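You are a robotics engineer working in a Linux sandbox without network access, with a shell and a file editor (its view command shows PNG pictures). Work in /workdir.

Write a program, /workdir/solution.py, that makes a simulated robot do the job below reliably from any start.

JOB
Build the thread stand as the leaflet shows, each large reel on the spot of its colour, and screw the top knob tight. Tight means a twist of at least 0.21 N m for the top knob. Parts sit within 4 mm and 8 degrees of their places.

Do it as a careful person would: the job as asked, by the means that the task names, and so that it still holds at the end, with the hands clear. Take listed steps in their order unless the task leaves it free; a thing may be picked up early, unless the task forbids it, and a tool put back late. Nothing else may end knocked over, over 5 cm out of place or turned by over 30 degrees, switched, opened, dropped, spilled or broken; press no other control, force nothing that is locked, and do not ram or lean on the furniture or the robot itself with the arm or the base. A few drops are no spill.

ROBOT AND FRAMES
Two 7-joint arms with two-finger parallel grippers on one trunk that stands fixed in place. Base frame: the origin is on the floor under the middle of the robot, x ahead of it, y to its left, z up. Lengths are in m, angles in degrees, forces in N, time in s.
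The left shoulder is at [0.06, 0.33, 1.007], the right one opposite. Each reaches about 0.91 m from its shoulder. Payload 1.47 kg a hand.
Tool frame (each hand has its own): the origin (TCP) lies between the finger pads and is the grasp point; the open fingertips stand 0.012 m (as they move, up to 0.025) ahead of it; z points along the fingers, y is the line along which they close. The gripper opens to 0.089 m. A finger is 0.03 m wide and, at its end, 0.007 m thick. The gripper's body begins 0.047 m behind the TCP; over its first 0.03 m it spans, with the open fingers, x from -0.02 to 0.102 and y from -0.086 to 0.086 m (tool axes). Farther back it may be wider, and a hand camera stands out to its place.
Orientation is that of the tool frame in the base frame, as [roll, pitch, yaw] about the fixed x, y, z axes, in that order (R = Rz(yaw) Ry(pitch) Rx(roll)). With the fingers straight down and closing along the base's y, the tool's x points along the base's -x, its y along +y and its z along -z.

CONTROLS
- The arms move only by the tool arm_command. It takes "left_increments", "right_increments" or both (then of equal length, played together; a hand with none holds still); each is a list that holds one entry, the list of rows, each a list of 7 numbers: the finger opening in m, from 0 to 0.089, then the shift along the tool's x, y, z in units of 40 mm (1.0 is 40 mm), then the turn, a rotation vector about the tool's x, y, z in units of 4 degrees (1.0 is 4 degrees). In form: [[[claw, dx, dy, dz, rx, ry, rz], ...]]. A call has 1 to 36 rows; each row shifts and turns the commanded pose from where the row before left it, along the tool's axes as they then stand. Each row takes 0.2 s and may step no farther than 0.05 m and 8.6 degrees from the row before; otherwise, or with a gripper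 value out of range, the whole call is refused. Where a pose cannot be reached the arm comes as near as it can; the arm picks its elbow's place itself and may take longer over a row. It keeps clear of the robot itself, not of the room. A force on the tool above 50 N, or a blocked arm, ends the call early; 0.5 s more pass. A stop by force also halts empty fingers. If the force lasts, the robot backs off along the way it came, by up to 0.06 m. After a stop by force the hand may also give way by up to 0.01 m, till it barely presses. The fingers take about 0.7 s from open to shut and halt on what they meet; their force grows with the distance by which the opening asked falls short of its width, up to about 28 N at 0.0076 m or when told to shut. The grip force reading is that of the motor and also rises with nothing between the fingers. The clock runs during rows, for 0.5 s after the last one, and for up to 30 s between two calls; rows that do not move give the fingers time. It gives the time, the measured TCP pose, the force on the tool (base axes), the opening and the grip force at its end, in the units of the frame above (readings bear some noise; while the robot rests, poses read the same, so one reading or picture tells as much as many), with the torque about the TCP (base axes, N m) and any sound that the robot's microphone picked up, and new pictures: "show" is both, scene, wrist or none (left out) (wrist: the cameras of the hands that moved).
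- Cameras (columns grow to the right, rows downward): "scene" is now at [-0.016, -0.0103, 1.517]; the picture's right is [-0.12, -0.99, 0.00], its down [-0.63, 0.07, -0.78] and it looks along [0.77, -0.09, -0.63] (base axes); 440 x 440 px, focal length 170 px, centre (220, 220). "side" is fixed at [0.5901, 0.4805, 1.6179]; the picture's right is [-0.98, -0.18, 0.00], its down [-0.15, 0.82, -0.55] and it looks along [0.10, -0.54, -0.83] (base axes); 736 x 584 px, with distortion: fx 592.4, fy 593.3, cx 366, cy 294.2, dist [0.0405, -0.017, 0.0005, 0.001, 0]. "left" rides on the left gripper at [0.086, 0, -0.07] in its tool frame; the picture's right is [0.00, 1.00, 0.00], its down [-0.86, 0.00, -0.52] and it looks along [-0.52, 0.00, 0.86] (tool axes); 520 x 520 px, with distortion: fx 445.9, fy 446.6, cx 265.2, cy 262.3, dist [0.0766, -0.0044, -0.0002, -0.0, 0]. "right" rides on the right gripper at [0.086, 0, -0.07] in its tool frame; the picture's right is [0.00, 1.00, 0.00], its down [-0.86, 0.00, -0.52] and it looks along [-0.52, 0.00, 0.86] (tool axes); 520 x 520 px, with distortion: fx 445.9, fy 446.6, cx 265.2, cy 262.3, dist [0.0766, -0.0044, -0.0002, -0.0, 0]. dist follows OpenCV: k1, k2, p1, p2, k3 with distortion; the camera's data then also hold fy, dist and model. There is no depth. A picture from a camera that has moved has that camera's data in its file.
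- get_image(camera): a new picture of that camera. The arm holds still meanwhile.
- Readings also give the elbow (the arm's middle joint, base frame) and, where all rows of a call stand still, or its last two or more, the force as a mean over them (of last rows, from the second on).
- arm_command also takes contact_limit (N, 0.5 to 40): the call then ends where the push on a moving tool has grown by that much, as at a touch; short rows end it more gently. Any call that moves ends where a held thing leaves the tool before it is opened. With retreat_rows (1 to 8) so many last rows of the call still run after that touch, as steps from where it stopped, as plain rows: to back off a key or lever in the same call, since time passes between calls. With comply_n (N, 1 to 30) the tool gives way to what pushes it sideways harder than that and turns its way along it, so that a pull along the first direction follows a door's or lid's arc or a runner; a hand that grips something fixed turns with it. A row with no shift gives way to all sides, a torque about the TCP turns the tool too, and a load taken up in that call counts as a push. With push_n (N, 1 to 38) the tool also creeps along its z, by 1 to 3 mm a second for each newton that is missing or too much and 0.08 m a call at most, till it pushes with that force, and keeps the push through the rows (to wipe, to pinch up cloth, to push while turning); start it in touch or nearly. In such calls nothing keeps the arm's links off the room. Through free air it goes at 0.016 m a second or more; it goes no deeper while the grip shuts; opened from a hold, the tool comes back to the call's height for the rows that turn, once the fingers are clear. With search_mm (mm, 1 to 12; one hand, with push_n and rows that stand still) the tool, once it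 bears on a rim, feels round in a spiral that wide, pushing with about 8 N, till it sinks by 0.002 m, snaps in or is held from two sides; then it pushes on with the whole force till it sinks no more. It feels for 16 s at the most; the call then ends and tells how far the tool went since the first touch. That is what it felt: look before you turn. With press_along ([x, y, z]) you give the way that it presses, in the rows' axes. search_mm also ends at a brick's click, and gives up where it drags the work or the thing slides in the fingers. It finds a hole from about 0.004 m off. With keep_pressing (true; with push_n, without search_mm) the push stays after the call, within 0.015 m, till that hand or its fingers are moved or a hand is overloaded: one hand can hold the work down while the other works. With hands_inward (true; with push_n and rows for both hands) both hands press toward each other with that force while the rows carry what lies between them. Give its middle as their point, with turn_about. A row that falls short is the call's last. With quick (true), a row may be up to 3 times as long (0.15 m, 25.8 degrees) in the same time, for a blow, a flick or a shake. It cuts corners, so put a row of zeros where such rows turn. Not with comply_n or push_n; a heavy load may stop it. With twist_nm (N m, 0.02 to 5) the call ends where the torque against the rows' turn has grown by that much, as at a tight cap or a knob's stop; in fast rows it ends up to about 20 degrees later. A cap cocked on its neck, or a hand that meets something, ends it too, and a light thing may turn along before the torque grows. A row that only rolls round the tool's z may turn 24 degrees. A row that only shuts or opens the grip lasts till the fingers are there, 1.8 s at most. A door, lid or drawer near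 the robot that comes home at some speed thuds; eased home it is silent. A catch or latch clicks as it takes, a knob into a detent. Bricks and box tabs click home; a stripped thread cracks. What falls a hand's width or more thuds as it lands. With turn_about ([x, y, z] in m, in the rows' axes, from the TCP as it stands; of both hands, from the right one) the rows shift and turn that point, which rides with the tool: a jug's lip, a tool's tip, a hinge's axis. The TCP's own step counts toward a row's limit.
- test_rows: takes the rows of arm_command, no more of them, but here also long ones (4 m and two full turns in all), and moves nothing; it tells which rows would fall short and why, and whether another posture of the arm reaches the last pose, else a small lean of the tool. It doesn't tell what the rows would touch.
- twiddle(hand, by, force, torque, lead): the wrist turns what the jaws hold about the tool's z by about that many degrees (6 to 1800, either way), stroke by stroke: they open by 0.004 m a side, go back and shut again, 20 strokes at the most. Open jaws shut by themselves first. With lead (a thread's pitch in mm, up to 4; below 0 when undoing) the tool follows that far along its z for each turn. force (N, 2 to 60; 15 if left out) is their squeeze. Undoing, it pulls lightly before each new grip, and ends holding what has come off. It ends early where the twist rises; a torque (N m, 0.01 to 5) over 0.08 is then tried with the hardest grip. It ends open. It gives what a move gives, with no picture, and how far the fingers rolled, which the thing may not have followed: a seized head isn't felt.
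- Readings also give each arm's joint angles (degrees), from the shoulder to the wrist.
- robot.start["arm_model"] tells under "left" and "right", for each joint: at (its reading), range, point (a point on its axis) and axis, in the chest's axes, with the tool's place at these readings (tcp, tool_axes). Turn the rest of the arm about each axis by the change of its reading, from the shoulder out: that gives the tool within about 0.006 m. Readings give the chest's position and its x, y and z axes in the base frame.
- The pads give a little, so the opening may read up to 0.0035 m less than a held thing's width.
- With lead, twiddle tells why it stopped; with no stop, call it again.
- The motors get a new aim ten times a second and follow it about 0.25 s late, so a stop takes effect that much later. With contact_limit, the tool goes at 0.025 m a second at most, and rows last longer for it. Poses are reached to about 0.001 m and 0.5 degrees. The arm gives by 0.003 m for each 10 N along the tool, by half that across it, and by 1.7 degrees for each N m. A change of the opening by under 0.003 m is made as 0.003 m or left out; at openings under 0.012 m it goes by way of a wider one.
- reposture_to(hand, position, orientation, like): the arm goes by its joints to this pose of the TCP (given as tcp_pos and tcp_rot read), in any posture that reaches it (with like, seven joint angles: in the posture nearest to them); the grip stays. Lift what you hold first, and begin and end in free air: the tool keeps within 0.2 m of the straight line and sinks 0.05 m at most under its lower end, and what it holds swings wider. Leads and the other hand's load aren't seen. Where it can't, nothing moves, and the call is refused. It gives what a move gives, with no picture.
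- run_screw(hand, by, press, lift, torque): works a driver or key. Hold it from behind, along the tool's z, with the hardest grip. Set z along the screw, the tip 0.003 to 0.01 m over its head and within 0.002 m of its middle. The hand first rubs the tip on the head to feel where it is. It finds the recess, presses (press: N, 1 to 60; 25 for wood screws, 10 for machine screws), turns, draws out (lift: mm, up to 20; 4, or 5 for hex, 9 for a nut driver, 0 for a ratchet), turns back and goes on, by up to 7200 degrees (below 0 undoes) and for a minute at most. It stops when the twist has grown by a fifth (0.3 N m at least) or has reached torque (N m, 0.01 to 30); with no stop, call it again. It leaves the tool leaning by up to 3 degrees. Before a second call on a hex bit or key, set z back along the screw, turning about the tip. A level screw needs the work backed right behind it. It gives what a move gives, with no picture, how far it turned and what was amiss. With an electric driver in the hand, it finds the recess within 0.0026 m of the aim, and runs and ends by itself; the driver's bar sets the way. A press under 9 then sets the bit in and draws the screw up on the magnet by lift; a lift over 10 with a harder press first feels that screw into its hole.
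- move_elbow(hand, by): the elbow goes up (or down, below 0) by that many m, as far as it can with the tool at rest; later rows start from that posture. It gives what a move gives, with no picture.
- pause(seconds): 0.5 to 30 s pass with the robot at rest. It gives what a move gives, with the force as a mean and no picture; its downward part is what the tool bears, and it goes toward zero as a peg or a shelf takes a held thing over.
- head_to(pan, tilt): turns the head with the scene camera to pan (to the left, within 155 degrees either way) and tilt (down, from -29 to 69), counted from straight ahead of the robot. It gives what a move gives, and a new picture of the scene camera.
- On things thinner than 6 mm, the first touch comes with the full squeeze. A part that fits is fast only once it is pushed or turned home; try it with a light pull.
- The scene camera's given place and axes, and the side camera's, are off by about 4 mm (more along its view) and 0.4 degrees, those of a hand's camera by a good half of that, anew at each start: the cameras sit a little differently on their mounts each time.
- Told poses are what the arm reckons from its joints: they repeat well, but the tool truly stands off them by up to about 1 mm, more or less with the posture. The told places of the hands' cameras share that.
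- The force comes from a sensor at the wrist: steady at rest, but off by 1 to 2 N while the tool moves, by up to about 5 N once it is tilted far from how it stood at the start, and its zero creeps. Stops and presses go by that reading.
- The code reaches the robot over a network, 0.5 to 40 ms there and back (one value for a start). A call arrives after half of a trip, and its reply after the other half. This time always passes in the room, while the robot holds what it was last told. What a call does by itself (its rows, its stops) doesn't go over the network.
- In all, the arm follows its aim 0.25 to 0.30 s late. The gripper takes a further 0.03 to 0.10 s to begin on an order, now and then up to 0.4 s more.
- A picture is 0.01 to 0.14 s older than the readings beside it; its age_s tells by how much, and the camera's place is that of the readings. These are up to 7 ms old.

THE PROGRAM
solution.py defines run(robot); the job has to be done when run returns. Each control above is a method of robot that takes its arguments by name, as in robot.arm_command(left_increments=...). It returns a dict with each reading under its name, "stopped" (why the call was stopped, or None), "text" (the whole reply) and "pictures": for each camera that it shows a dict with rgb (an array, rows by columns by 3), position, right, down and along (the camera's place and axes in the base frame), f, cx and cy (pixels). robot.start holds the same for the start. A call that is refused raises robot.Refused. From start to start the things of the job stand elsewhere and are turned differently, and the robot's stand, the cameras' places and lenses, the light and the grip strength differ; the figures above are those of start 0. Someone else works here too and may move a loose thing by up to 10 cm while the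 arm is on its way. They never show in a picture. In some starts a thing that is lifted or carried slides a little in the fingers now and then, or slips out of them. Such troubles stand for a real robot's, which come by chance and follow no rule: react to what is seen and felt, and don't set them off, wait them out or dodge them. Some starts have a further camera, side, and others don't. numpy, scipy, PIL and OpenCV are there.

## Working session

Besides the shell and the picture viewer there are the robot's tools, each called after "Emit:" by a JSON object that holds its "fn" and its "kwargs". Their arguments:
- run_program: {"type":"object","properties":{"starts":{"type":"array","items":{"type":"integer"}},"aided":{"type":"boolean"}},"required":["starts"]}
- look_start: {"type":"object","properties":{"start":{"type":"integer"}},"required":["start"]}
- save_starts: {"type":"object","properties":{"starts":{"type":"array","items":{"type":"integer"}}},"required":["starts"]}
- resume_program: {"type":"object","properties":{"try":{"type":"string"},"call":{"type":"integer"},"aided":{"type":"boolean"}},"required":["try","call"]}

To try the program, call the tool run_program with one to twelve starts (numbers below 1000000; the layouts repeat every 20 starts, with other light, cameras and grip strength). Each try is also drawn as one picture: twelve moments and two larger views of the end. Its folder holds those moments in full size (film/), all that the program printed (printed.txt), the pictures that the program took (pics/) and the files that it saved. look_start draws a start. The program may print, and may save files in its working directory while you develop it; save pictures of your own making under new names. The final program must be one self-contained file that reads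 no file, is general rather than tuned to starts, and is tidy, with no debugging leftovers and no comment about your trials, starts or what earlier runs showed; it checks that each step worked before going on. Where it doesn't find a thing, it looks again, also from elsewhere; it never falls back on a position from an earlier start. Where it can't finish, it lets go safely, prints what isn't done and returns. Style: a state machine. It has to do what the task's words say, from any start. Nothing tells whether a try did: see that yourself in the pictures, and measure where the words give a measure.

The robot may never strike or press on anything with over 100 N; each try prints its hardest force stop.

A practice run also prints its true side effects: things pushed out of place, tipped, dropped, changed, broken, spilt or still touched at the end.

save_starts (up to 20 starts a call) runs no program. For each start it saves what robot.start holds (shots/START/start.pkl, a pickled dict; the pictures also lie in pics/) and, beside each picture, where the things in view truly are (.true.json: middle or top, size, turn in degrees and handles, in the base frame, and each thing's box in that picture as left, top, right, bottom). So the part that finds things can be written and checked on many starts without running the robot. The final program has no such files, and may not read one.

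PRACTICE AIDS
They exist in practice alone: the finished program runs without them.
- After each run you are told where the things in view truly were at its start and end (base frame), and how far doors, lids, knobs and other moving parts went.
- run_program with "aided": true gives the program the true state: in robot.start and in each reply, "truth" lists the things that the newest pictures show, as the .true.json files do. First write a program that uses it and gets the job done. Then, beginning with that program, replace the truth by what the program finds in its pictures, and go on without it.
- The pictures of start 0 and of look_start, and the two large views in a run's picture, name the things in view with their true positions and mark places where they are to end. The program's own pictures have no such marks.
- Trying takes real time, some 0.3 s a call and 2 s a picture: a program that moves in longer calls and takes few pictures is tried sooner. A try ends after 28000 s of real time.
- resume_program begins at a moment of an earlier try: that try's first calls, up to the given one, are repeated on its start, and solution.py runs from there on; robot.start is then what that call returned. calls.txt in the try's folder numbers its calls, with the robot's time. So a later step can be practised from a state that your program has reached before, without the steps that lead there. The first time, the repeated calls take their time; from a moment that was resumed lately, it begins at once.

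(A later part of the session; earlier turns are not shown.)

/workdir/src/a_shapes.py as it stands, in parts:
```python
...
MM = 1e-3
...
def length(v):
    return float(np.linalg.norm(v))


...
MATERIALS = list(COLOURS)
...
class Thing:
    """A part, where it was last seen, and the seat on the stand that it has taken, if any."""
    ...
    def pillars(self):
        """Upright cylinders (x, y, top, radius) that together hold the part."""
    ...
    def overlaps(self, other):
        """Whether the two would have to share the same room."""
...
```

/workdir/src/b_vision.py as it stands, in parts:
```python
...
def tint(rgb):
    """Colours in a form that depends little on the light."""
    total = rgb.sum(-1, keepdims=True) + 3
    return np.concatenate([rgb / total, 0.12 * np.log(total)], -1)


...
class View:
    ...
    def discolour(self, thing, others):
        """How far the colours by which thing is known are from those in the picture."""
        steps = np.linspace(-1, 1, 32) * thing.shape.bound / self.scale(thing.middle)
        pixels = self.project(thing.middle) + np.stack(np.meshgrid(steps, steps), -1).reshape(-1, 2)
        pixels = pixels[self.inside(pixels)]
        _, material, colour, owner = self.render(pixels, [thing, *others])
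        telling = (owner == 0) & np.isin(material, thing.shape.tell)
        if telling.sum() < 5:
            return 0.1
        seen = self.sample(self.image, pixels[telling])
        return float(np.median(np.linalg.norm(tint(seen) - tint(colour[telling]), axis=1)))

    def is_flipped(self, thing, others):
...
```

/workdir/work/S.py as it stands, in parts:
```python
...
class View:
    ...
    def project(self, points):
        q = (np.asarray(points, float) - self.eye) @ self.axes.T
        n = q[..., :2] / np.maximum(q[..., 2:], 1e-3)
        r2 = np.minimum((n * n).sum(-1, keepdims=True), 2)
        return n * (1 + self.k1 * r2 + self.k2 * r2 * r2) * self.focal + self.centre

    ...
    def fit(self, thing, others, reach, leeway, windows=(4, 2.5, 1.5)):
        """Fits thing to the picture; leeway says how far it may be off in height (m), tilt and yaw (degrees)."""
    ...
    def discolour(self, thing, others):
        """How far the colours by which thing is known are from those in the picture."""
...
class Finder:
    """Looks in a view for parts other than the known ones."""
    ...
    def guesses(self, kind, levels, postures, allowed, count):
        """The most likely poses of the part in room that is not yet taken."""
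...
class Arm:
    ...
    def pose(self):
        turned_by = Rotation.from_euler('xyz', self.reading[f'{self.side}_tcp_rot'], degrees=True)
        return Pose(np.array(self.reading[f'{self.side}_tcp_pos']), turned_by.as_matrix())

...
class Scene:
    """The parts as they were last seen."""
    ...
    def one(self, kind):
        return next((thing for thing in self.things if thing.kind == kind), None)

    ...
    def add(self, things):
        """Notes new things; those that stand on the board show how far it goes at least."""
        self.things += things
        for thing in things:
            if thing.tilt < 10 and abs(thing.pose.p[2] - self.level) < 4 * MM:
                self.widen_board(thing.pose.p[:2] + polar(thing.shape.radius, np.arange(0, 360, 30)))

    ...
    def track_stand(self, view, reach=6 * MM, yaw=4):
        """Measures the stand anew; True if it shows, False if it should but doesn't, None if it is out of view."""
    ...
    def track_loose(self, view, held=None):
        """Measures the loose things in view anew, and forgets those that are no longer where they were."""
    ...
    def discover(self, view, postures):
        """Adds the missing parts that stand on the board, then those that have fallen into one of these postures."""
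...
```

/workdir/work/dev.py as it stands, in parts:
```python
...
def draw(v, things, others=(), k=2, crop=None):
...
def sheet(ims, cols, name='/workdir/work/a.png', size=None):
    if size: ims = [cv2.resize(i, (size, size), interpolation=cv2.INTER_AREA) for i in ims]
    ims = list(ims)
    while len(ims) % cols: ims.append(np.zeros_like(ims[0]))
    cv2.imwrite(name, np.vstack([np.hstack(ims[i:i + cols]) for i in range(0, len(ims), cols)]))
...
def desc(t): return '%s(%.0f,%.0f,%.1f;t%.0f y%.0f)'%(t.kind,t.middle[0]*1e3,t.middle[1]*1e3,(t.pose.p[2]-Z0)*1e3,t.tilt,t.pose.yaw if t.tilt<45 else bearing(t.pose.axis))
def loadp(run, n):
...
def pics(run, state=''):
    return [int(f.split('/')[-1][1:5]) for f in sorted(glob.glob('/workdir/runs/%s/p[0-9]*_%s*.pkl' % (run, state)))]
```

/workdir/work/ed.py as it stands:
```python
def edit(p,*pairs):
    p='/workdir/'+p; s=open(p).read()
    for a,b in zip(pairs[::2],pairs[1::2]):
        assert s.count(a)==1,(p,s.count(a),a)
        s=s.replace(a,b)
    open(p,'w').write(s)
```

```bash
cd /workdir; cat src/f_job.py
```

```text
# ---------------------------------------------------------------- the job

LOOKOUTS = [(0.75, 0), (0.7, 0.25), (0.7, -0.25), (0.6, 0.13), (0.6, -0.13), (0.6, 0.4), (0.6, -0.4),
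            (0.88, 0.17), (0.88, -0.17), (0.8, 0.45), (0.8, -0.45), (0.45, 0.25), (0.45, -0.25)]
SURVEY_HEIGHT, SURVEY_DISTANCE = 1.2, 0.45
THREAD_PITCH, THREAD_LENGTH = 1.0 * MM, 6.5 * MM
TIGHTENING_TWIST, TIGHT = 0.31, 0.245
KNOB_FACET = 30
MOST_SLIDE = 20 * MM                    # how far a part may have slid down in the fingers unseen
MOST_SETBACKS, MOST_CHOICES, MOST_DEAD_ENDS = 20, 70, 2


class Job:
    """The state machine.  Each state is a method that does one step, checks it, and returns the next state."""

    def __init__(self, robot):
        self.robot, self.scene = robot, Scene()
        self.arms = [Arm(robot, 'left'), Arm(robot, 'right')]
        self.planner = Planner(self.scene, self.arms)
        self.move, self.choices, self.setbacks, self.surveys, self.dead_ends = None, 0, 0, 0, 0
        self.stand_in_doubt, self.knob_twist = False, 0.0

    def run(self):
        state = self.prepare
        while state:
            try:
                state = state()
            except (Setback, self.robot.Refused) as trouble:
                print(f'Setback: {trouble}')
                self.setbacks += 1
                if self.move and not isinstance(trouble, Slip):
                    self.move.arm.failed.append(self.move.stance)
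                state = self.recover if self.setbacks < MOST_SETBACKS else self.finish

    # what several states need

    def park(self, arm):
        if not arm.resting:
            self.fly(arm, arm.rest)

    def rise(self, arm):
        """Takes an empty hand high above all things, and nearer to its shoulder if the arm would fall short."""
        for spare in (0, 0.05, 0.1, 0.2):
            high = self.planner.aloft(arm, arm.stance, spare)
            try:
                if high[2] > arm.stance[2] + 5 * MM:
                    self.planner.go(arm, high)
                return
            except OutOfReach:
                arm.draw_back()
        raise Setback(f'the {arm.side} hand cannot rise')

    def fly(self, arm, stance):
        """Takes an empty hand up and over to a place high above this stance."""
        self.rise(arm)
        try:
            arm.reposture(self.planner.aloft(arm, stance))
        except self.robot.Refused:
            self.planner.go(arm, self.planner.aloft(arm, stance))

    def travel(self, arm, stance, opening):
        """Takes an empty hand to this stance, with the other out of its way."""
        for other in self.arms:
            if other is not arm:
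                self.park(other)
        self.fly(arm, stance)
        if abs(opening - arm.opening) > MM:
            arm.set_fingers(opening)
        if length((stance - arm.stance)[:3]) > 3 * MM:
            self.planner.go(arm, stance)

    def look_at(self, point, distance, **choice):
        arm, stance = self.planner.lookout(point, distance, **choice)
        if not arm:
            return None
        self.travel(arm, stance, WIDE_OPEN)
        return arm.look()

    def look_down(self, xy):
        return self.look_at(np.r_[xy, self.scene.level or SURVEY_HEIGHT - SURVEY_DISTANCE], SURVEY_DISTANCE)

    def keep_track(self, view, but=None):
        """Notes what a picture shows of the stand and the loose things; returns whether the stand shows."""
        shows = self.scene.track_stand(view)
        self.scene.track_loose(view, but)
        return shows

    def grasp_stance(self, site):
        """The stance in which the fingers have the planned hold on the part at site."""
        move, handle = self.move, site.handle(self.move.side)
        heading = min(self.planner.headings(handle), key=lambda h: abs(wrap(h - move.stance[3])))
        move.stance = stances_at(handle, np.array([heading]), move.pitch, anchor(handle.shape, move.pitch, handle.tilt > 20))[0]
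        return move.stance

    def placing_stance(self):
        """The stance, near the present heading, in which the held part has its goal's pose."""
        arm, goal = self.move.arm, self.move.goal
        heading = arm.stance_of(arm.pose)[3]
        if goal.seat and goal.shape.period:
            heading += wrap(goal.pose.yaw - arm.held.pose.yaw, goal.shape.period)
        return stances_at(goal, np.array([heading]), pitch_of(arm.grip), arm.grip.p)[0]

    def hover(self, stance):
        return raised(stance, self.planner.lift(self.move.goal) if self.move.goal.seat else OVER_BOARD)

    def measure_grip(self, view):
        """Measures how the part lies in the fingers, where it may have slid or swung."""
        arm, thing = self.move.arm, self.move.thing
        others, pad = self.scene.others(thing), arm.pose.carry(UP * 10 * MM)
        fit = view.fit(thing, others, 3 * MM, (3 * MM, 2, 4))
        if fit.score < 0.68:
            fits = []
            for pitch, sunk in itertools.product(range(-24, 25, 6), np.array([-3, 3, 9, 15]) * MM):
                swung = Pose(pad, Rotation.from_rotvec(pitch * arm.pose.R[:, 1], degrees=True).as_matrix())
                guess = Thing(thing.kind, (swung @ thing.pose.shifted(-pad)).shifted(-sunk * UP))
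                fits.append(view.fit(guess, others, 8 * MM, (4 * MM, 4, 4), (9, 5)))
            fits = [view.fit(Thing(thing.kind, rough.pose), others, 0, (4 * MM, 4, 4))
                    for rough in sorted(fits, key=lambda rough: -rough.score)[:6]]
            fit = max([fit, *fits], key=lambda one: one.score + 0.02 * (one is fit)
                      - 0.006 * angle_between(one.pose.axis, thing.pose.axis))
        if fit.score > 0.45:
            thing.pose = fit.pose
            arm.hold(thing)

    # getting ready

    def prepare(self):
        """Turns both hands so that their cameras face the work."""
        for arm in self.arms * 2:
            if not arm.resting:
                try:
                    arm.reposture(arm.rest)
                except self.robot.Refused:
                    continue
        if not all(arm.resting for arm in self.arms):
            print('The arms cannot get ready.')
            return self.finish
        return self.find_base

    def find_base(self):
        """Finds the base, and by its size in the picture the height of the board."""
        scene = self.scene
        for xy in LOOKOUTS:
            view = self.look_down(xy)
            anywhere = np.arange(0.6, 0.93, 0.008), Finder.UPRIGHT, lambda xy: True
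            found = view and Finder(view, []).find(['base'], [anywhere], (0.02, 0.2, 5))
            view = found and self.look_at(found[0].pose.p, 0.4)
            fit = view and view.fit(found[0], [], 8 * MM, (0.02, 0.1, 5))
            if fit and fit.score > 0.6:
                scene.level = fit.pose.p[2]
                scene.add([Thing('base', Pose(fit.pose.p, turn('z', fit.pose.yaw)))])
                return self.survey
        print('The base is nowhere to be seen.')
        return self.finish

    def find_stand(self):
        """Finds the stand again after it was moved."""
        for offset in [(0, 0), *polar(0.08, np.arange(0, 360, 90))]:
            view = self.look_down(self.scene.base.pose.p[:2] + offset)
            if view and any(self.scene.track_stand(view, reach, yaw) for reach, yaw in ((0.01, 4), (0.13, 30))):
                self.keep_track(view)
                self.stand_in_doubt = False
                return self.choose
        print('The stand is nowhere to be seen.')
        return self.finish

    def survey(self):
        """Looks for the missing parts, first where they were last seen and then all over the board."""
        scene = self.scene
        near = [scene.last_seen[kind][:2] for kind in scene.missing if kind in scene.last_seen]
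        places = sorted(LOOKOUTS, key=lambda xy: length(xy - near[0])) if near else LOOKOUTS
        for count, xy in enumerate(near + places):
            close = count < len(near) and self.look_at(np.r_[xy, scene.level], 0.33)
            view = close or self.look_down(xy)
            if view:
                if self.keep_track(view) is False:
                    scene.track_stand(view, 0.13, 30)
                postures = [Finder.LYING, Finder.UPRIGHT + Finder.INVERTED] if near or count > 3 or self.surveys else []
                scene.discover(view, postures + [Finder.LEANING] * (count < len(near) or self.surveys > 0))
            if not scene.missing:
                return self.examine
        self.surveys, scene.phantoms = self.surveys + 1, []
        if self.surveys < 2:
            return self.survey
        print('Not found: ' + ', '.join(scene.missing))
        return self.finish

    def examine(self):
        """Looks closely at one end of each part that seems to lie on its side, to tell its top from its bottom."""
        scene = self.scene
        for thing in scene.loose:
            if 20 < thing.tilt < 160:
                view = self.look_at(thing.middle, 0.2, headings=self.planner.headings(thing), tilts=(60, 0, 55, 10))
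                fit = view and view.fit(thing, scene.others(thing), 10 * MM, (3 * MM, 8, 10))
                if fit and fit.score > 0.5:
                    thing.pose = fit.pose
                    if view.is_flipped(thing, scene.others(thing)):
                        thing.pose = thing.flipped().pose
                elif fit and fit.in_view > 0.6:
                    scene.dismiss(thing)
        return self.choose

    # choosing

    def choose(self):
        """Decides on the next move: to draw the stand into reach, or to fill a seat of the leaflet's next step."""
        scene, planner = self.scene, self.planner
        self.move, self.choices = None, self.choices + 1
        if self.choices > MOST_CHOICES:
            return self.finish
        if self.stand_in_doubt:
            return self.find_stand
        if scene.missing:
            return self.survey
        self.surveys = 0
        if not scene.open_seats():
            return self.inspect
        if planner.screwing_stretch(scene.base.pose.p[None, :2])[0] > FULL_STRETCH - 5 * MM:
            self.move = planner.drawing_move()
        else:
            self.move = planner.seating_move(scene.open_seats()[0])
        return self.approach if self.move else self.rethink

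    def rethink(self):
        """With no move in sight, forgets the loose things, so that they are looked for anew."""
        scene = self.scene
        self.dead_ends += 1
        if self.dead_ends > MOST_DEAD_ENDS:
            print('No way to go on was found.')
            return self.finish
        for thing in scene.loose:
            (scene.dismiss if thing.lying else scene.forget)(thing)
        for arm in self.arms:
            arm.failed.clear()
        return self.choose

    # one move

    def approach(self):
        """Stops just short of the part and makes sure that it is still there, and which way up."""
        scene, arm, thing = self.scene, self.move.arm, self.move.thing
        opening = thing.handle(self.move.side).shape.grip + PLAY * (1 + (thing is scene.base))
        self.travel(arm, raised(self.grasp_stance(thing), standoff(thing)), opening)
        view = arm.look()
        shows = self.keep_track(view, but=thing)
        if thing in scene.stand:
            self.stand_in_doubt = not shows
            return self.grasp if shows else self.choose
        fit = view.fit(thing, scene.others(thing), 6 * MM, (3 * MM, 0.3 if thing.tilt < 3 else 4, 5))
        if fit.score < 0.5:
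            scene.forget(thing)
            return self.choose
        thing.pose = fit.pose
        if not 20 < thing.tilt < 160 and view.is_flipped(thing, scene.others(thing)):
            thing.pose = thing.flipped().pose
            return self.choose
        return self.grasp

    def grasp(self):
        arm, thing = self.move.arm, self.move.thing
        stance = self.grasp_stance(thing)
        arm.nudge(raised(stance, standoff(thing)), 1.2 * MM)
        if arm.descend(standoff(thing)) and arm.pose.p[2] > stance[2] + 3 * MM:
            raise Setback(f'the fingers met something above the {thing.kind}')
        arm.set_fingers(0)
        if not -6 * MM < arm.gap - thing.handle(self.move.side).shape.grip < 4 * MM:
            raise Setback(f'the fingers did not get the {thing.kind}')
        if thing in self.scene.stand:
            return self.draw
        aside = arm.pose.R[:, 1]
        thing.pose = thing.pose.shifted(aside * (aside @ (arm.pose.p - thing.middle)))
        arm.hold(thing)
        return self.shift if self.move.side else self.carry

    def draw(self):
        """Slides the stand over the board."""
        arm, base, goal = self.move.arm, self.scene.base, self.move.goal
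        start = arm.pose.p
        self.stand_in_doubt = True
        arm.follow([arm.stance + np.r_[(goal.pose.p - self.move.thing.pose.p)[:2], 0, 0, 0]], 10 * MM)
        self.scene.move_stand(base.pose, base.pose.shifted(arm.pose.p - start))
        arm.let_go(2 * PLAY)
        arm.move([raised(arm.stance, standoff(self.move.thing))])
        return self.choose

    def shift(self):
        """Lays a part that is held by its ends down where it can be taken round its middle."""
        arm = self.move.arm
        self.planner.go(arm, raised(self.grasp_stance(self.move.goal), OVER_BOARD))
        arm.descend(OVER_BOARD + 6 * MM)
        return self.release

    def carry(self):
        move, planner = self.move, self.planner
        stance = planner.placing_stance(move.arm, move.goal)
        if stance is None:
            raise Setback(f'there is no room to put down the {move.thing.kind}')
        move.stance = stance
        planner.go(move.arm, self.hover(stance), to_stand=bool(move.goal.seat))
        return self.align

    def align(self):
        """Measures the held part and its seat in one picture and brings the one over the other."""
        scene, arm, goal = self.scene, self.move.arm, self.move.goal
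        for _ in range(4):
            view = arm.look()
            self.measure_grip(view)
            if goal.seat:
                shows = scene.track_stand(view)
                if goal.seat.on_post and goal.kind != 'knob':
                    shows = scene.track_stud(view) or shows
                if shows is False:
                    self.stand_in_doubt = True
                    raise Setback('the stand is not where it was')
                goal.pose = scene.seat_pose(goal.seat)
            hover = self.hover(self.placing_stance())
            off = hover - arm.stance_of(arm.pose)
            arm.nudge(hover, 0.5 * MM if goal.seat else 2 * MM)
            if length(off[:2]) < 3 * MM and length(off[3:]) < 2:
                return self.lower
        raise Setback(f'the {goal.kind} cannot be brought over its place')

    def lower(self):
        """Lowers the part by touch until it bears on its seat, feeling for the hole if it is held up at the tip."""
        move, arm, goal = self.move, self.move.arm, self.move.goal
        threaded = goal.seat and goal.kind == 'knob'
        above, seated = arm.stance, self.placing_stance()[2] + (THREAD_LENGTH if threaded else 0)
        for force in (4, 7, 7, 7, 7):
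            before = arm.pose.p[2]
            touched = arm.descend(arm.stance[2] - seated + 8 * MM, force)
            short, stuck = arm.pose.p[2] - seated, before - arm.pose.p[2] < 1.5 * MM
            if threaded and short < THREAD_LENGTH / 2:
                return self.screw
            if not threaded and short < (MOST_SLIDE if stuck else 5 * MM):
                if touched and abs(short) < 5 * MM and goal.tilt < 20:
                    self.scene.relevel(short)
                return self.release
            if stuck and goal.seat:
                arm.feel_in(2 * MM if goal.seat.on_post else 4 * MM, 6)
        arm.move([raised(arm.stance, above[2] - arm.stance[2])], 10 * MM)
        move.lowerings += 1
        if move.lowerings > 1:
            raise Setback(f'the {goal.kind} does not go down to its place')
        return self.align

    def screw(self):
        """Takes the knob square, starts it on its thread under a light push, and turns it until the twist rises."""
        arm, square = self.move.arm, self.grasp_stance(self.move.thing)
        if length((square - arm.stance)[:3]) > 3 * MM or abs(square[4] - arm.stance[4]) > 4:
            arm.let_go()
            arm.move([square], 5 * MM)
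            arm.set_fingers(0)
        arm.held = None
        arm.roll(64, 8, push_n=4)
        for _ in range(3):
            if arm.twiddle(900, THREAD_PITCH, TIGHTENING_TWIST):
                break
        return self.test_knob

    def test_knob(self):
        """Measures the twist that the knob withstands.  The fingers hold best on its flats, so they sweep over one."""
        arm = self.move.arm
        for _ in range(3):
            slack = arm.twist
            arm.set_fingers(0)
            for _ in range(0, KNOB_FACET + 6, 3):
                arm.roll(3, 0.5)
                self.knob_twist = max(self.knob_twist, arm.twist - slack)
                if self.knob_twist > TIGHT:
                    return self.release
            arm.twiddle(540, THREAD_PITCH, TIGHTENING_TWIST)
        return self.release

    def release(self):
        """Lets go, draws back, and checks that the part sits where it should."""
        scene, arm, thing, goal = self.scene, self.move.arm, self.move.thing, self.move.goal
        arm.let_go()
        place = scene.seat_pose(goal.seat) if goal.seat else goal.pose
        thing.pose = Pose(place.p, swing(thing.pose.axis, place.axis) @ thing.pose.R)
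        arm.move([raised(arm.stance, standoff(goal))])
        view = arm.look()
        thing.seat = goal.seat
        self.keep_track(view, but=thing)
        fit = view.fit(thing, scene.others(thing), 5 * MM, (10 * MM, 1, 4))
        off = fit.pose.p - thing.pose.p
        if self.knob_twist > TIGHT:
            print('The top knob is tight.')
        elif fit.score < 0.45:
            scene.forget(thing)
        elif goal.seat and length(off[:2]) < 4 * MM and abs(off[2]) < 6 * MM and angle_between(fit.pose.axis, UP) < 5:
            thing.pose = Pose(np.r_[fit.pose.p[:2], thing.pose.p[2]], turn('z', fit.pose.yaw))
            print(f'The {goal.seat.name} is in place.')
        else:
            thing.pose, thing.seat = fit.pose, None
        return self.choose

    # troubles and the end

    def recover(self):
        """After a setback: puts back what is still held, frees the hand, and forgets what is no longer sure."""
        scene, move = self.scene, self.move
        self.move = None
        for arm in self.arms:
            if arm.held and not arm.has_slipped:
                self.move = self.planner.putting_back(arm)
                if self.move:
                    return self.carry
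                self.put_down(arm)
            elif arm.held or arm.opening == 0:
                arm.let_go()
            if move and move.arm is arm:
                if move.thing in scene.loose:
                    scene.forget(move.thing)
                arm.follow([raised(arm.stance, 20 * MM)])
        return self.choose if scene.base else self.find_base

    def put_down(self, arm):
        arm.descend(arm.stance[2] - self.scene.level)
        arm.let_go()

    def inspect(self):
        """Looks the finished stand over."""
        scene = self.scene
        view = self.look_at(scene.base.pose.carry(UP * COLUMN_TOP), 0.3)
        if view:
            scene.track_stand(view)
            for thing in scene.others(scene.base):
                fit = view.fit(thing, scene.others(thing), 3 * MM, (2 * MM, 0.5, 4))
                if fit.in_view > 0.6 and fit.score < 0.3:
                    print(f'The {thing.seat.name} no longer shows in its place.')
        return self.finish

    def finish(self):
        """Lets go of everything, takes the hands clear and tells what is not done."""
        for arm in self.arms:
            try:
                if arm.held and not arm.has_slipped:
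                    self.put_down(arm)
                elif arm.held or arm.opening == 0:
                    arm.let_go()
                self.park(arm)
            except (Setback, self.robot.Refused) as trouble:
                print(f'The {arm.side} arm stays where it is: {trouble}')
        undone = [seat.name for step in self.scene.open_seats() for seat in step]
        undone += ['tightening the knob'] if self.knob_twist < TIGHT else []
        print('Not done: ' + ', '.join(undone) if undone else f'The stand is built; its knob takes {self.knob_twist:.2f} N m.')


def run(robot):
    Job(robot).run()
```

```bash
cd /workdir; cat work/t34.py; cat work/t32.py; cat work/dev.py; cat work/mm.sh; ls runs | tail -30
```

```text
import sys; sys.path.insert(0,'/workdir/work')
from dev import *
ims=[]
for a in sys.argv[1:]:
    run,n=a.split(':'); v=loadp(run,int(n)); sc=Scene(); sc.level=[t for t in v.things if t.kind=='base'][0].pose.p[2]; sc.add(v.things)
    sc.track_stand(v); sc.track_loose(v); k=len(sc.things); w=time.process_time(); miss=sc.missing
    log=[]; pr=Finder.prove
    def prove(self,g,l):
        r=pr(self,g,l)
        if r: log.append((round(r[0]),desc(r[1])))
        return r
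    Finder.prove=prove
    sc.discover(v,[Finder.LYING, Finder.UPRIGHT + Finder.INVERTED,Finder.LEANING]); Finder.prove=pr
    print(a,miss,[desc(t) for t in sc.things[k:]],'%.0fs'%(time.process_time()-w),sorted(log)[::-1][:5],flush=True)
    ims.append(draw(v,sc.things[k:],sc.things[:k]))
sheet(ims,3,size=520)
import sys; sys.path.insert(0,'/workdir/work')
from dev import *
T0=truth()
for run in sys.argv[1:]:
    P=pics(run,'survey')[:3]; v=loadp(run,P[0]); sc=Scene(); sc.level=v.things[0].pose.p[2]; sc.add(v.things[:1]); out=[]
    for n in P:
        v=loadp(run,n); sc.track_stand(v); sc.track_loose(v); sc.discover(v,False)
        out.append((len(sc.missing),[desc(t) for t in sc.things if not any(o.kind==t.kind and length(o.middle-t.middle)<.006 for o in T0)]))
    print(run,out,sc.missing)
import sys, glob, pickle, time, types
src = ''.join(open(f).read() for f in sorted(glob.glob('/workdir/src/*.py')))
open('/workdir/work/S.py', 'w').write(src)
sys.path.insert(0, '/workdir/work')
from S import *
def loadv(f):
    d = pickle.load(open(f, 'rb')); r = d['read']; P = d['pic']
    h = min(('left', 'right'), key=lambda h: length(np.array(r[h + '_tcp_pos']) - P['position']))
    v = View(P, Pose(np.array(r[h + '_tcp_pos']), Rotation.from_euler('xyz', r[h + '_tcp_rot'], degrees=True).as_matrix()), r[h + '_finger_gap'], np.array(d.get('mount', np.zeros(3))))
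    v.rgb = P['rgb']
    return v
Z0 = 0.7487
def truth():
    L = [('red', .625, .205), ('yellow', .71, .13), ('green', .625, .13), ('blue', .71, .28), ('black', .71, .205), ('column', .765, -.37), ('tier', .73, -.255), ('cushion', .685, -.385), ('knob', .625, .28), ('base', .8, -.05)] + [('small', .605, -.205 - .06 * i) for i in range(4)]
    return [Thing(k, Pose(np.array([x, y, Z0]))) for k, x, y in L]
def draw(v, things, others=(), k=2, crop=None):
    rgb = getattr(v, 'rgb', None); rgb = v.image.astype(np.uint8) if rgb is None else rgb
    im = cv2.resize(np.ascontiguousarray(rgb[:, :, ::-1]), None, fx=k, fy=k, interpolation=cv2.INTER_CUBIC)
    for t in things:
        e, _ = v.edges(t, [o for o in list(things) + list(others) if o is not t], 4)
        if not len(e.points): continue
        off, st = v.offsets(e, t.pose, 1.5)
        for p, o, s in zip(v.project(t.pose.carry(e.points)), off, st):
            cv2.circle(im, tuple(np.round(((p + .5) * k - .5) * 16).astype(int)), 16, (0, 255, 0) if s > 3 and abs(o) < 1.1 else (255, 0, 255), -1, cv2.LINE_AA, 4)
    if crop is not None:
        c, r = crop; c = np.clip(np.round(c * k).astype(int), r * k, 520 * k - r * k); im = im[c[1] - r * k:c[1] + r * k, c[0] - r * k:c[0] + r * k]
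    return im
def sheet(ims, cols, name='/workdir/work/a.png', size=None):
    if size: ims = [cv2.resize(i, (size, size), interpolation=cv2.INTER_AREA) for i in ims]
    ims = list(ims)
    while len(ims) % cols: ims.append(np.zeros_like(ims[0]))
    cv2.imwrite(name, np.vstack([np.hstack(ims[i:i + cols]) for i in range(0, len(ims), cols)]))
def calib(v,key):
    c=pickle.load(open('/workdir/work/cams.pkl','rb'))[key]
    v.eye=v.eye+v.axes.T@c[:3]; v.axes=Rotation.from_rotvec(c[3:]).as_matrix().T@v.axes; return v
def mounted(f,fc):
    m=loadv(fc).mount_error(); v=loadv(f); v.eye=v.eye+v.tool.R@m; return v
def desc(t): return '%s(%.0f,%.0f,%.1f;t%.0f y%.0f)'%(t.kind,t.middle[0]*1e3,t.middle[1]*1e3,(t.pose.p[2]-Z0)*1e3,t.tilt,t.pose.yaw if t.tilt<45 else bearing(t.pose.axis))
def loadp(run, n):
    f = glob.glob('/workdir/runs/%s/p%04d_*.pkl' % (run, n))[0] if not run.startswith('/') else glob.glob('%s/p%04d_*.pkl' % (run, n))[0]
    d = pickle.load(open(f, 'rb')); r = d['read']; P = d['pic']; h = d['side']; P['rgb'] = cv2.imdecode(P['png'], 1)
    v = View(P, Pose(np.array(r[h + '_tcp_pos']), Rotation.from_euler('xyz', r[h + '_tcp_rot'], degrees=True).as_matrix()), r[h + '_finger_gap'], d['mount'])
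    v.rgb = P['rgb']; v.state = d['state']; v.mount = d['mount']; v.side = h; v.gap = r[h + '_finger_gap']; v.n = n
    seats = {s.name: s for step in LEAFLET for s in step}
    v.things = [Thing(k, Pose(p, R), seats.get(s)) for k, p, R, s, held in d['things']]
    v.held = next((t for t, q in zip(v.things, d['things']) if q[4]), None)
    return v
def pics(run, state=''):
    return [int(f.split('/')[-1][1:5]) for f in sorted(glob.glob('/workdir/runs/%s/p[0-9]*_%s*.pkl' % (run, state)))]
#!/bin/bash
# mm.sh "opts" seeds...
export OMP_NUM_THREADS=1 OPENBLAS_NUM_THREADS=1
o=$1; shift
printf '%s\n' "$@" | xargs -P2 -I{} sh -c "python3 /workdir/work/mock.py {} $o > /tmp/mock_{}.txt 2>&1"
for s in "$@"; do echo "--- $s"; grep -v "is in place" /tmp/mock_$s.txt | cut -c1-200 | tail -${N:-14}; done
009_start22
009_start23
009_start24
009_start25
009_start26
009_start27
010_start28
010_start29
010_start30
010_start31
010_start32
010_start33
010_start34
010_start35
010_start36
010_start37
010_start38
010_start39
011_start100
011_start101
011_start102
011_start103
011_start104
011_start105
011_start106
011_start107
011_start108
011_start109
011_start110
011_start111
```

```bash
cd /workdir; export OMP_NUM_THREADS=1 OPENBLAS_NUM_THREADS=1; timeout 560 python3 work/t34.py 010_start39:208 010_start39:212 010_start30:245 011_start107:97 011_start107:184 011_start103:336 011_start103:342 011_start106:327 011_start108:94 011_start108:340 011_start108:414
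```

```text
010_start39:208 ['tier'] ['tier(709,-179,59.5;t63 y-71)'] 13s [(121, 'tier(709,-179,59.5;t63 y-71)')]
010_start39:212 ['tier'] ['tier(709,-180,59.7;t63 y-71)'] 12s [(121, 'tier(709,-180,59.8;t63 y-71)'), (121, 'tier(709,-180,59.7;t63 y-71)'), (74, 'tier(709,-178,57.8;t64 y-71)')]
010_start30:245 ['column'] [] 10s []
011_start107:97 ['black'] ['black(674,71,0.8;t0 y-0)'] 0s [(66, 'black(674,71,0.8;t0 y0)'), (66, 'black(674,71,0.8;t0 y-0)')]
011_start107:184 ['column'] ['column(676,-74,23.4;t0 y0)'] 19s [(25, 'column(676,-74,23.4;t0 y0)')]
011_start103:336 ['knob'] [] 15s []
011_start103:342 ['knob'] ['knob(644,40,0.7;t0 y-0)'] 0s [(16, 'knob(644,40,0.7;t0 y-0)')]
011_start106:327 ['knob'] ['knob(610,50,0.8;t0 y-0)'] 0s [(42, 'knob(610,50,0.8;t0 y-0)')]
011_start108:94 ['black'] ['black(671,89,0.7;t0 y-0)'] 0s [(64, 'black(671,89,0.7;t0 y-0)')]
011_start108:340 ['knob'] ['knob(579,29,14.4;t89 y-92)'] 15s [(21, 'knob(579,29,14.4;t89 y-92)'), (12, 'knob(578,29,5.8;t89 y-92)')]
011_start108:414 ['knob'] ['knob(602,69,0.9;t0 y0)'] 0s [(42, 'knob(602,69,0.9;t0 y0)')]
```

View /workdir/work/a.png

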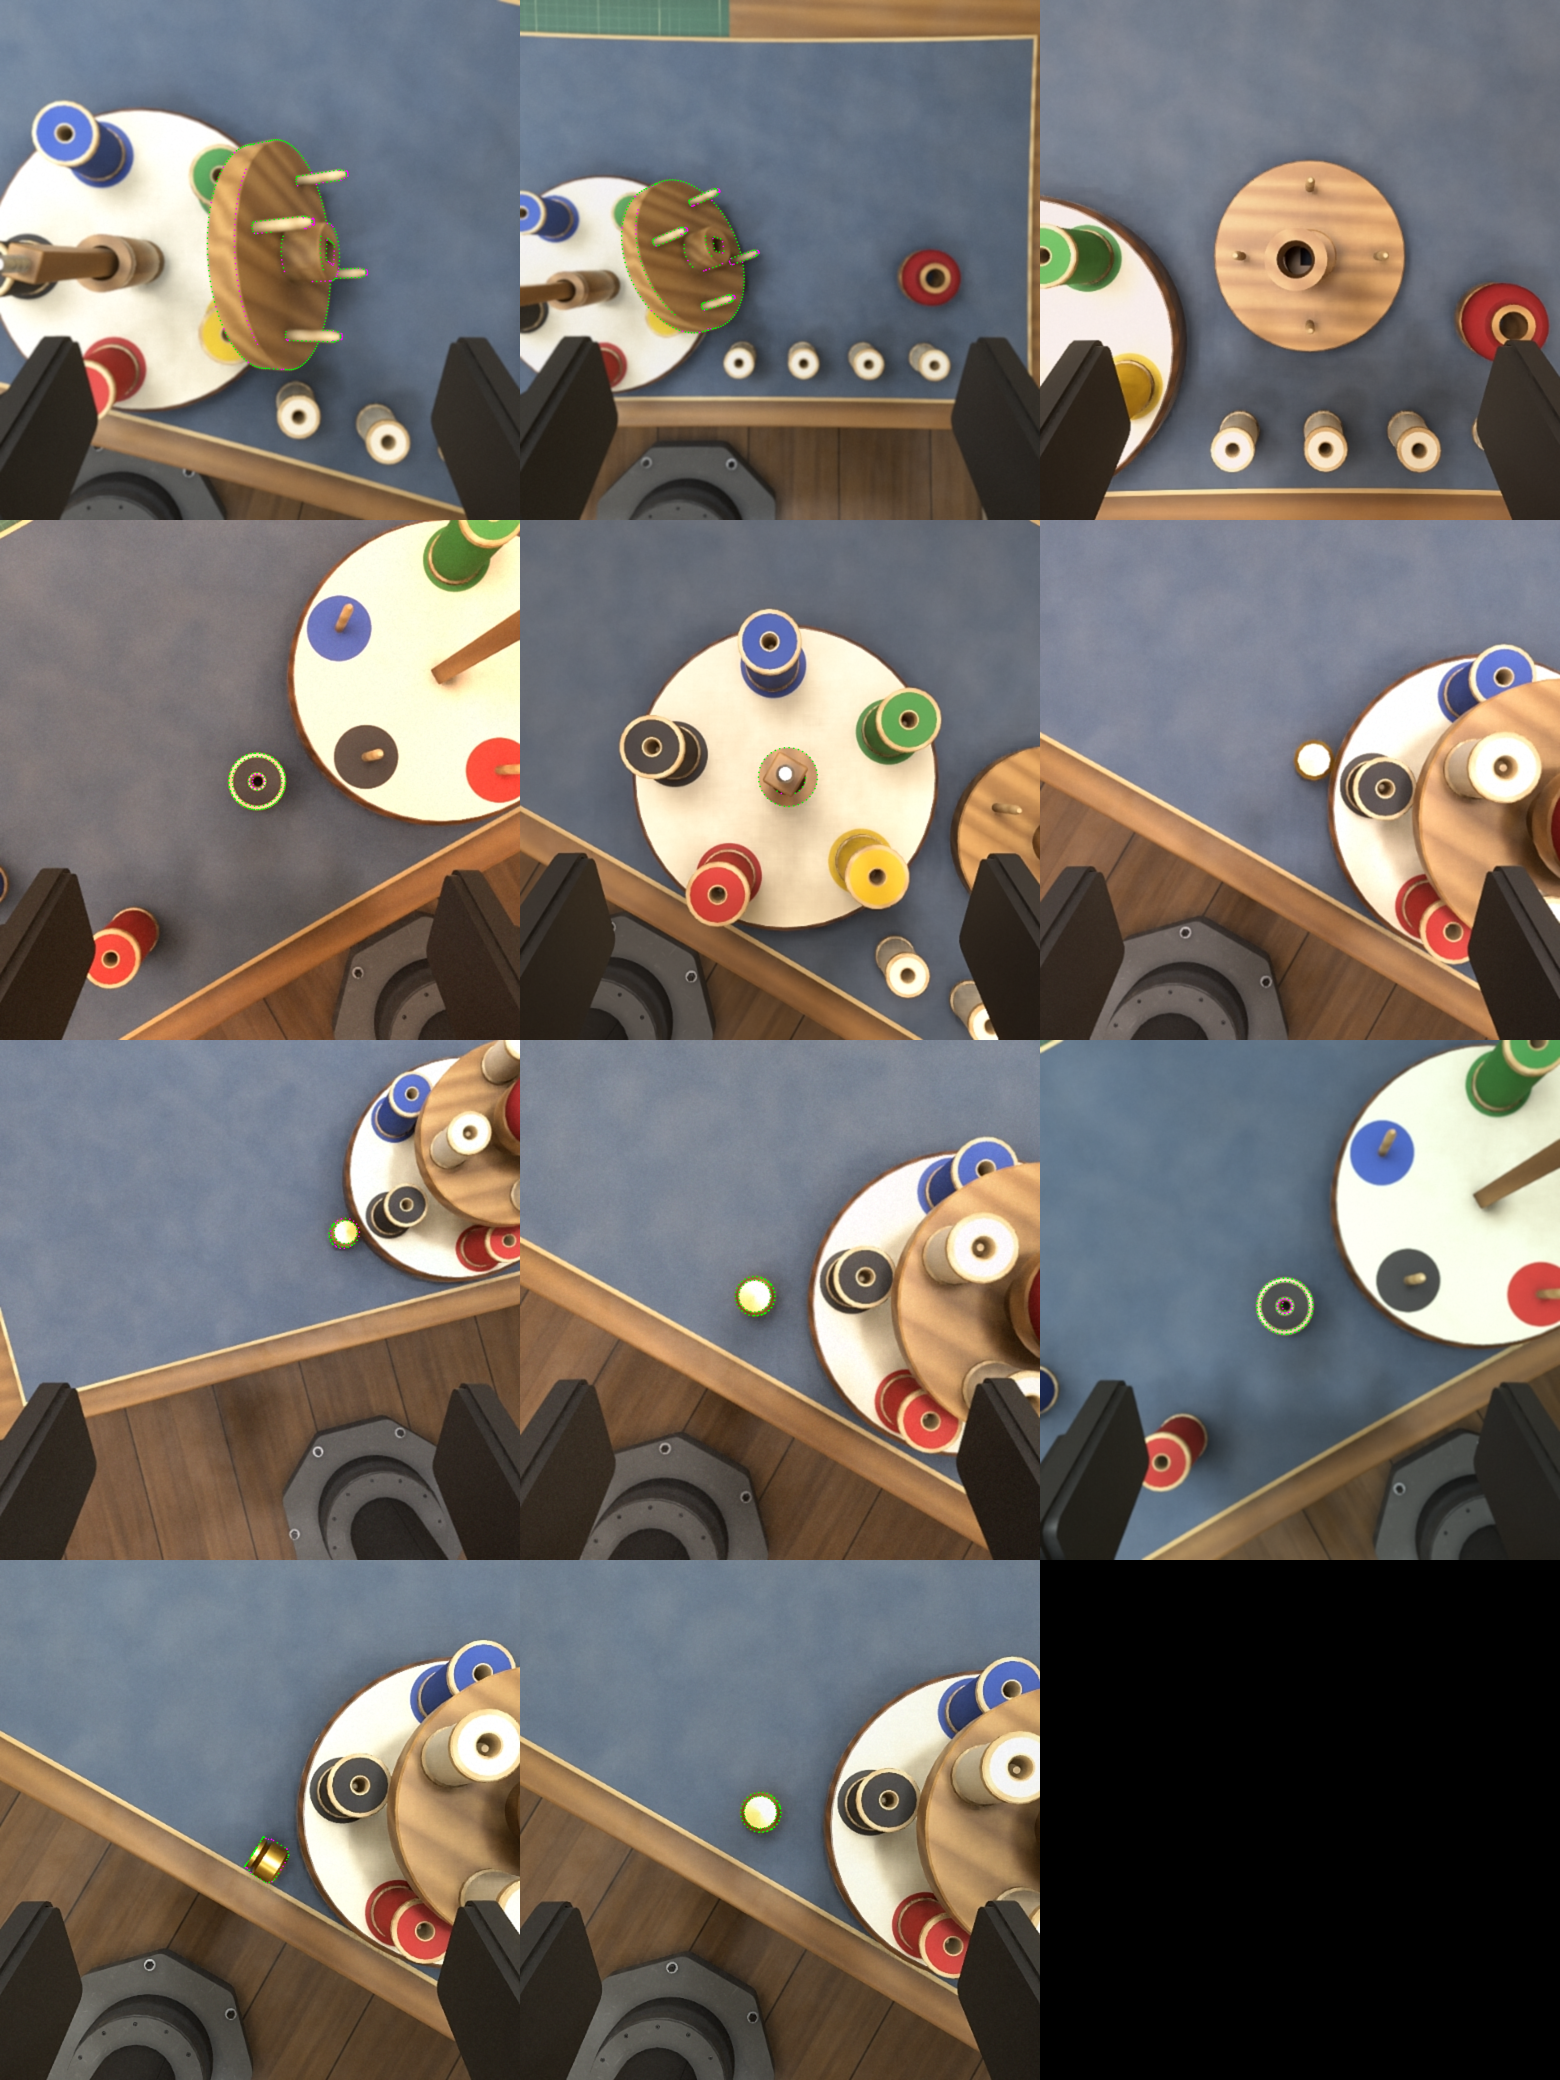

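```bash
cd /workdir; export OMP_NUM_THREADS=1 OPENBLAS_NUM_THREADS=1; cat > work/t35.py <<'E'
import sys; sys.path.insert(0,'/workdir/work')
from dev import *
ims=[]
for a,kind,lev in (('010_start30:245','column',38),('011_start103:336','knob',0)):
    run,n=a.split(':'); v=loadp(run,int(n)); sc=Scene(); sc.level=[t for t in v.things if t.kind=='base'][0].pose.p[2]; sc.add(v.things)
    sc.track_stand(v); sc.track_loose(v)
    F=Finder(v,sc.things)
    c=sc.one('tier').pose.p[:2] if kind=='column' else np.array([.644,.04])
    print(desc(sc.one('tier')), sc.one('tier').pillars())
    gs=F.guesses(kind,[sc.level+lev*MM],Finder.UPRIGHT,lambda xy: length(xy-c)<.02,4)
    for g in gs:
        d0=desc(g)
        for reach in (10*MM,4*MM): g.pose=v.fit(g,sc.things,reach,(3*MM,4,10),(3,)).pose
        f=v.fit(g,sc.things,0,(3*MM,4,10)); t=Thing(kind,f.pose)
        print(d0,desc(t),round(f.score,2),round(f.least,2),f.support,round(f.in_view,2),round(v.discolour(t,sc.things),3),[o.kind for o in sc.things if t.overlaps(o)])
        ims.append(draw(v,[t],sc.things,k=4,crop=(v.project(t.middle),60)))
sheet(ims,4,size=360)
E
python3 work/t35.py
```

```text
tier(729,-253,-0.2;t0 y0) [[ 0.68244782 -0.25278642  0.79454118  0.003     ]
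 [ 0.72950821 -0.29972535  0.79430191  0.003     ]
 [ 0.72940729 -0.25260826  0.76348033  0.0657    ]
 [ 0.7294373  -0.25269541  0.78648015  0.0162    ]
 [ 0.72938728 -0.2057261   0.79465825  0.003     ]
 [ 0.77644766 -0.25266503  0.79441899  0.003     ]]
column(726,-245,37.2;t0 y0) column(727,-245,39.1;t1 y-0) 0.51 0.44 34 1.0 0.084 []
tier(673,-74,99.6;t0 y-0) [[ 0.6255789  -0.07402472  0.89426828  0.003     ]
 [ 0.6723456  -0.12125687  0.89426828  0.003     ]
 [ 0.67257833 -0.07425745  0.86326828  0.0657    ]
 [ 0.67257833 -0.07425745  0.88626828  0.0162    ]
 [ 0.67281105 -0.02725802  0.89426828  0.003     ]
 [ 0.71957775 -0.07449017  0.89426828  0.003     ]]
knob(644,41,0.6;t0 y0) knob(643,41,3.8;t1 y0) 0.93 0.91 70 1.0 0.196 []
```

View /workdir/work/a.png

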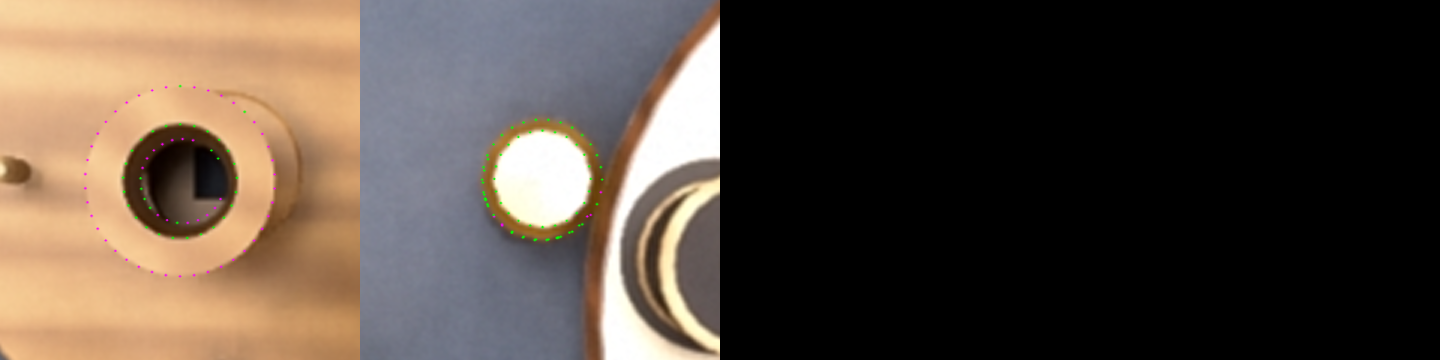

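```bash
cd /workdir; export OMP_NUM_THREADS=1 OPENBLAS_NUM_THREADS=1; cat work/ed.py; python3 - <<'E'
import sys; sys.path.insert(0,'work')
from ed import edit
edit('src/b_vision.py', """        return float(np.median(np.linalg.norm(tint(seen) - tint(colour[telling]), axis=1)))
""", """        glare = (material[telling] == MATERIALS.index('brass')) & (seen.min(1) > 225)
        return float(np.median(np.where(glare, 0.1, np.linalg.norm(tint(seen) - tint(colour[telling]), axis=1))))
""")
from dev import *
P=pics('010_start30','survey'); print(P)
E
timeout 500 python3 work/t34.py 011_start103:336 $(python3 -c "
import sys; sys.path.insert(0,'work')
from dev import *
print(' '.join('010_start30:%d'%n for n in [n for n in pics('010_start30','survey') if n>245][:5]))")
```

```text
def edit(p,*pairs):
    p='/workdir/'+p; s=open(p).read()
    for a,b in zip(pairs[::2],pairs[1::2]):
        assert s.count(a)==1,(p,s.count(a),a)
        s=s.replace(a,b)
    open(p,'w').write(s)
[8, 11, 14, 58, 245, 249, 251, 253, 255, 257, 259, 261, 265, 267, 269, 271, 273, 275, 281, 285, 287, 289, 291, 293, 295, 297, 300, 312, 316, 318, 320, 322, 324, 326, 328, 331, 333, 335, 337, 339, 341]
011_start103:336 ['knob'] ['knob(643,41,1.3;t0 y0)'] 0s [(31, 'knob(643,41,1.3;t0 y0)')]
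010_start30:249 ['column'] [] 12s []
010_start30:251 ['column'] [] 15s []
010_start30:253 ['column'] [] 14s []
010_start30:255 ['column'] ['column(727,-244,37.0;t0 y0)'] 12s [(38, 'column(727,-244,37.0;t0 y0)'), (15, 'column(734,-236,24.3;t4 y-135)')]
010_start30:257 ['column'] [] 14s []
```

```bash
cd /workdir; export OMP_NUM_THREADS=1 OPENBLAS_NUM_THREADS=1; cat > work/t36.py <<'E'
import sys; sys.path.insert(0,'/workdir/work')
from dev import *
ims=[]
for a in sys.argv[2:]:
    run,n=a.split(':'); v=loadp(run,int(n)); sc=Scene(); sc.level=[t for t in v.things if t.kind=='base'][0].pose.p[2]; sc.add(v.things)
    sc.track_stand(v); sc.track_loose(v); 
    for _ in range(2): sc.discover(v,[Finder.LYING, Finder.UPRIGHT + Finder.INVERTED,Finder.LEANING][:2]) if sc.missing else None
    k=len(sc.things); w=time.process_time(); miss=sc.missing
    log=[]; pr=Finder.prove; ms=Scene.missing
    def prove(self,g,l):
        r=pr(self,g,l)
        if r: log.append((round(r[0]),desc(r[1])))
        return r
    Finder.prove=prove; Scene.missing=property(lambda s:['red','yellow','green','blue','black','small','column','tier','cushion','knob'])
    sc.discover(v,[Finder.LYING, Finder.UPRIGHT + Finder.INVERTED,Finder.LEANING]); Finder.prove=pr; Scene.missing=ms
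    ev={d:e for e,d in log}
    print(a,miss,[(ev[desc(t)],desc(t)) for t in sc.things[k:]],'%.0fs'%(time.process_time()-w),flush=True)
    ims.append(draw(v,sc.things[k:],sc.things[:k]))
sheet(ims,4,name='/workdir/work/%s.png'%sys.argv[1],size=400)
E
python3 - <<'E'
import sys; sys.path.insert(0,'work')
from dev import *
for r in range(100,112): print(r,pics('011_start%d'%r,'survey')[:12],pics('011_start%d'%r,'inspect'))
E
```

```text
100 [8, 10, 13] [337]
101 [8, 10, 13, 213] [379]
102 [8, 10, 13] [342]
103 [8, 10, 13, 336, 342] [392]
104 [8, 10, 13] [335]
105 [8, 10, 13] [329]
106 [8, 10, 13, 327] [362]
107 [8, 11, 14, 97, 184] [386]
108 [8, 10, 13, 94, 340, 414] [446]
109 [8, 11, 14, 168, 184, 188, 202, 206, 208, 213, 220, 227] []
110 [8, 10, 13] [336]
111 [8, 10, 13] [340]
```

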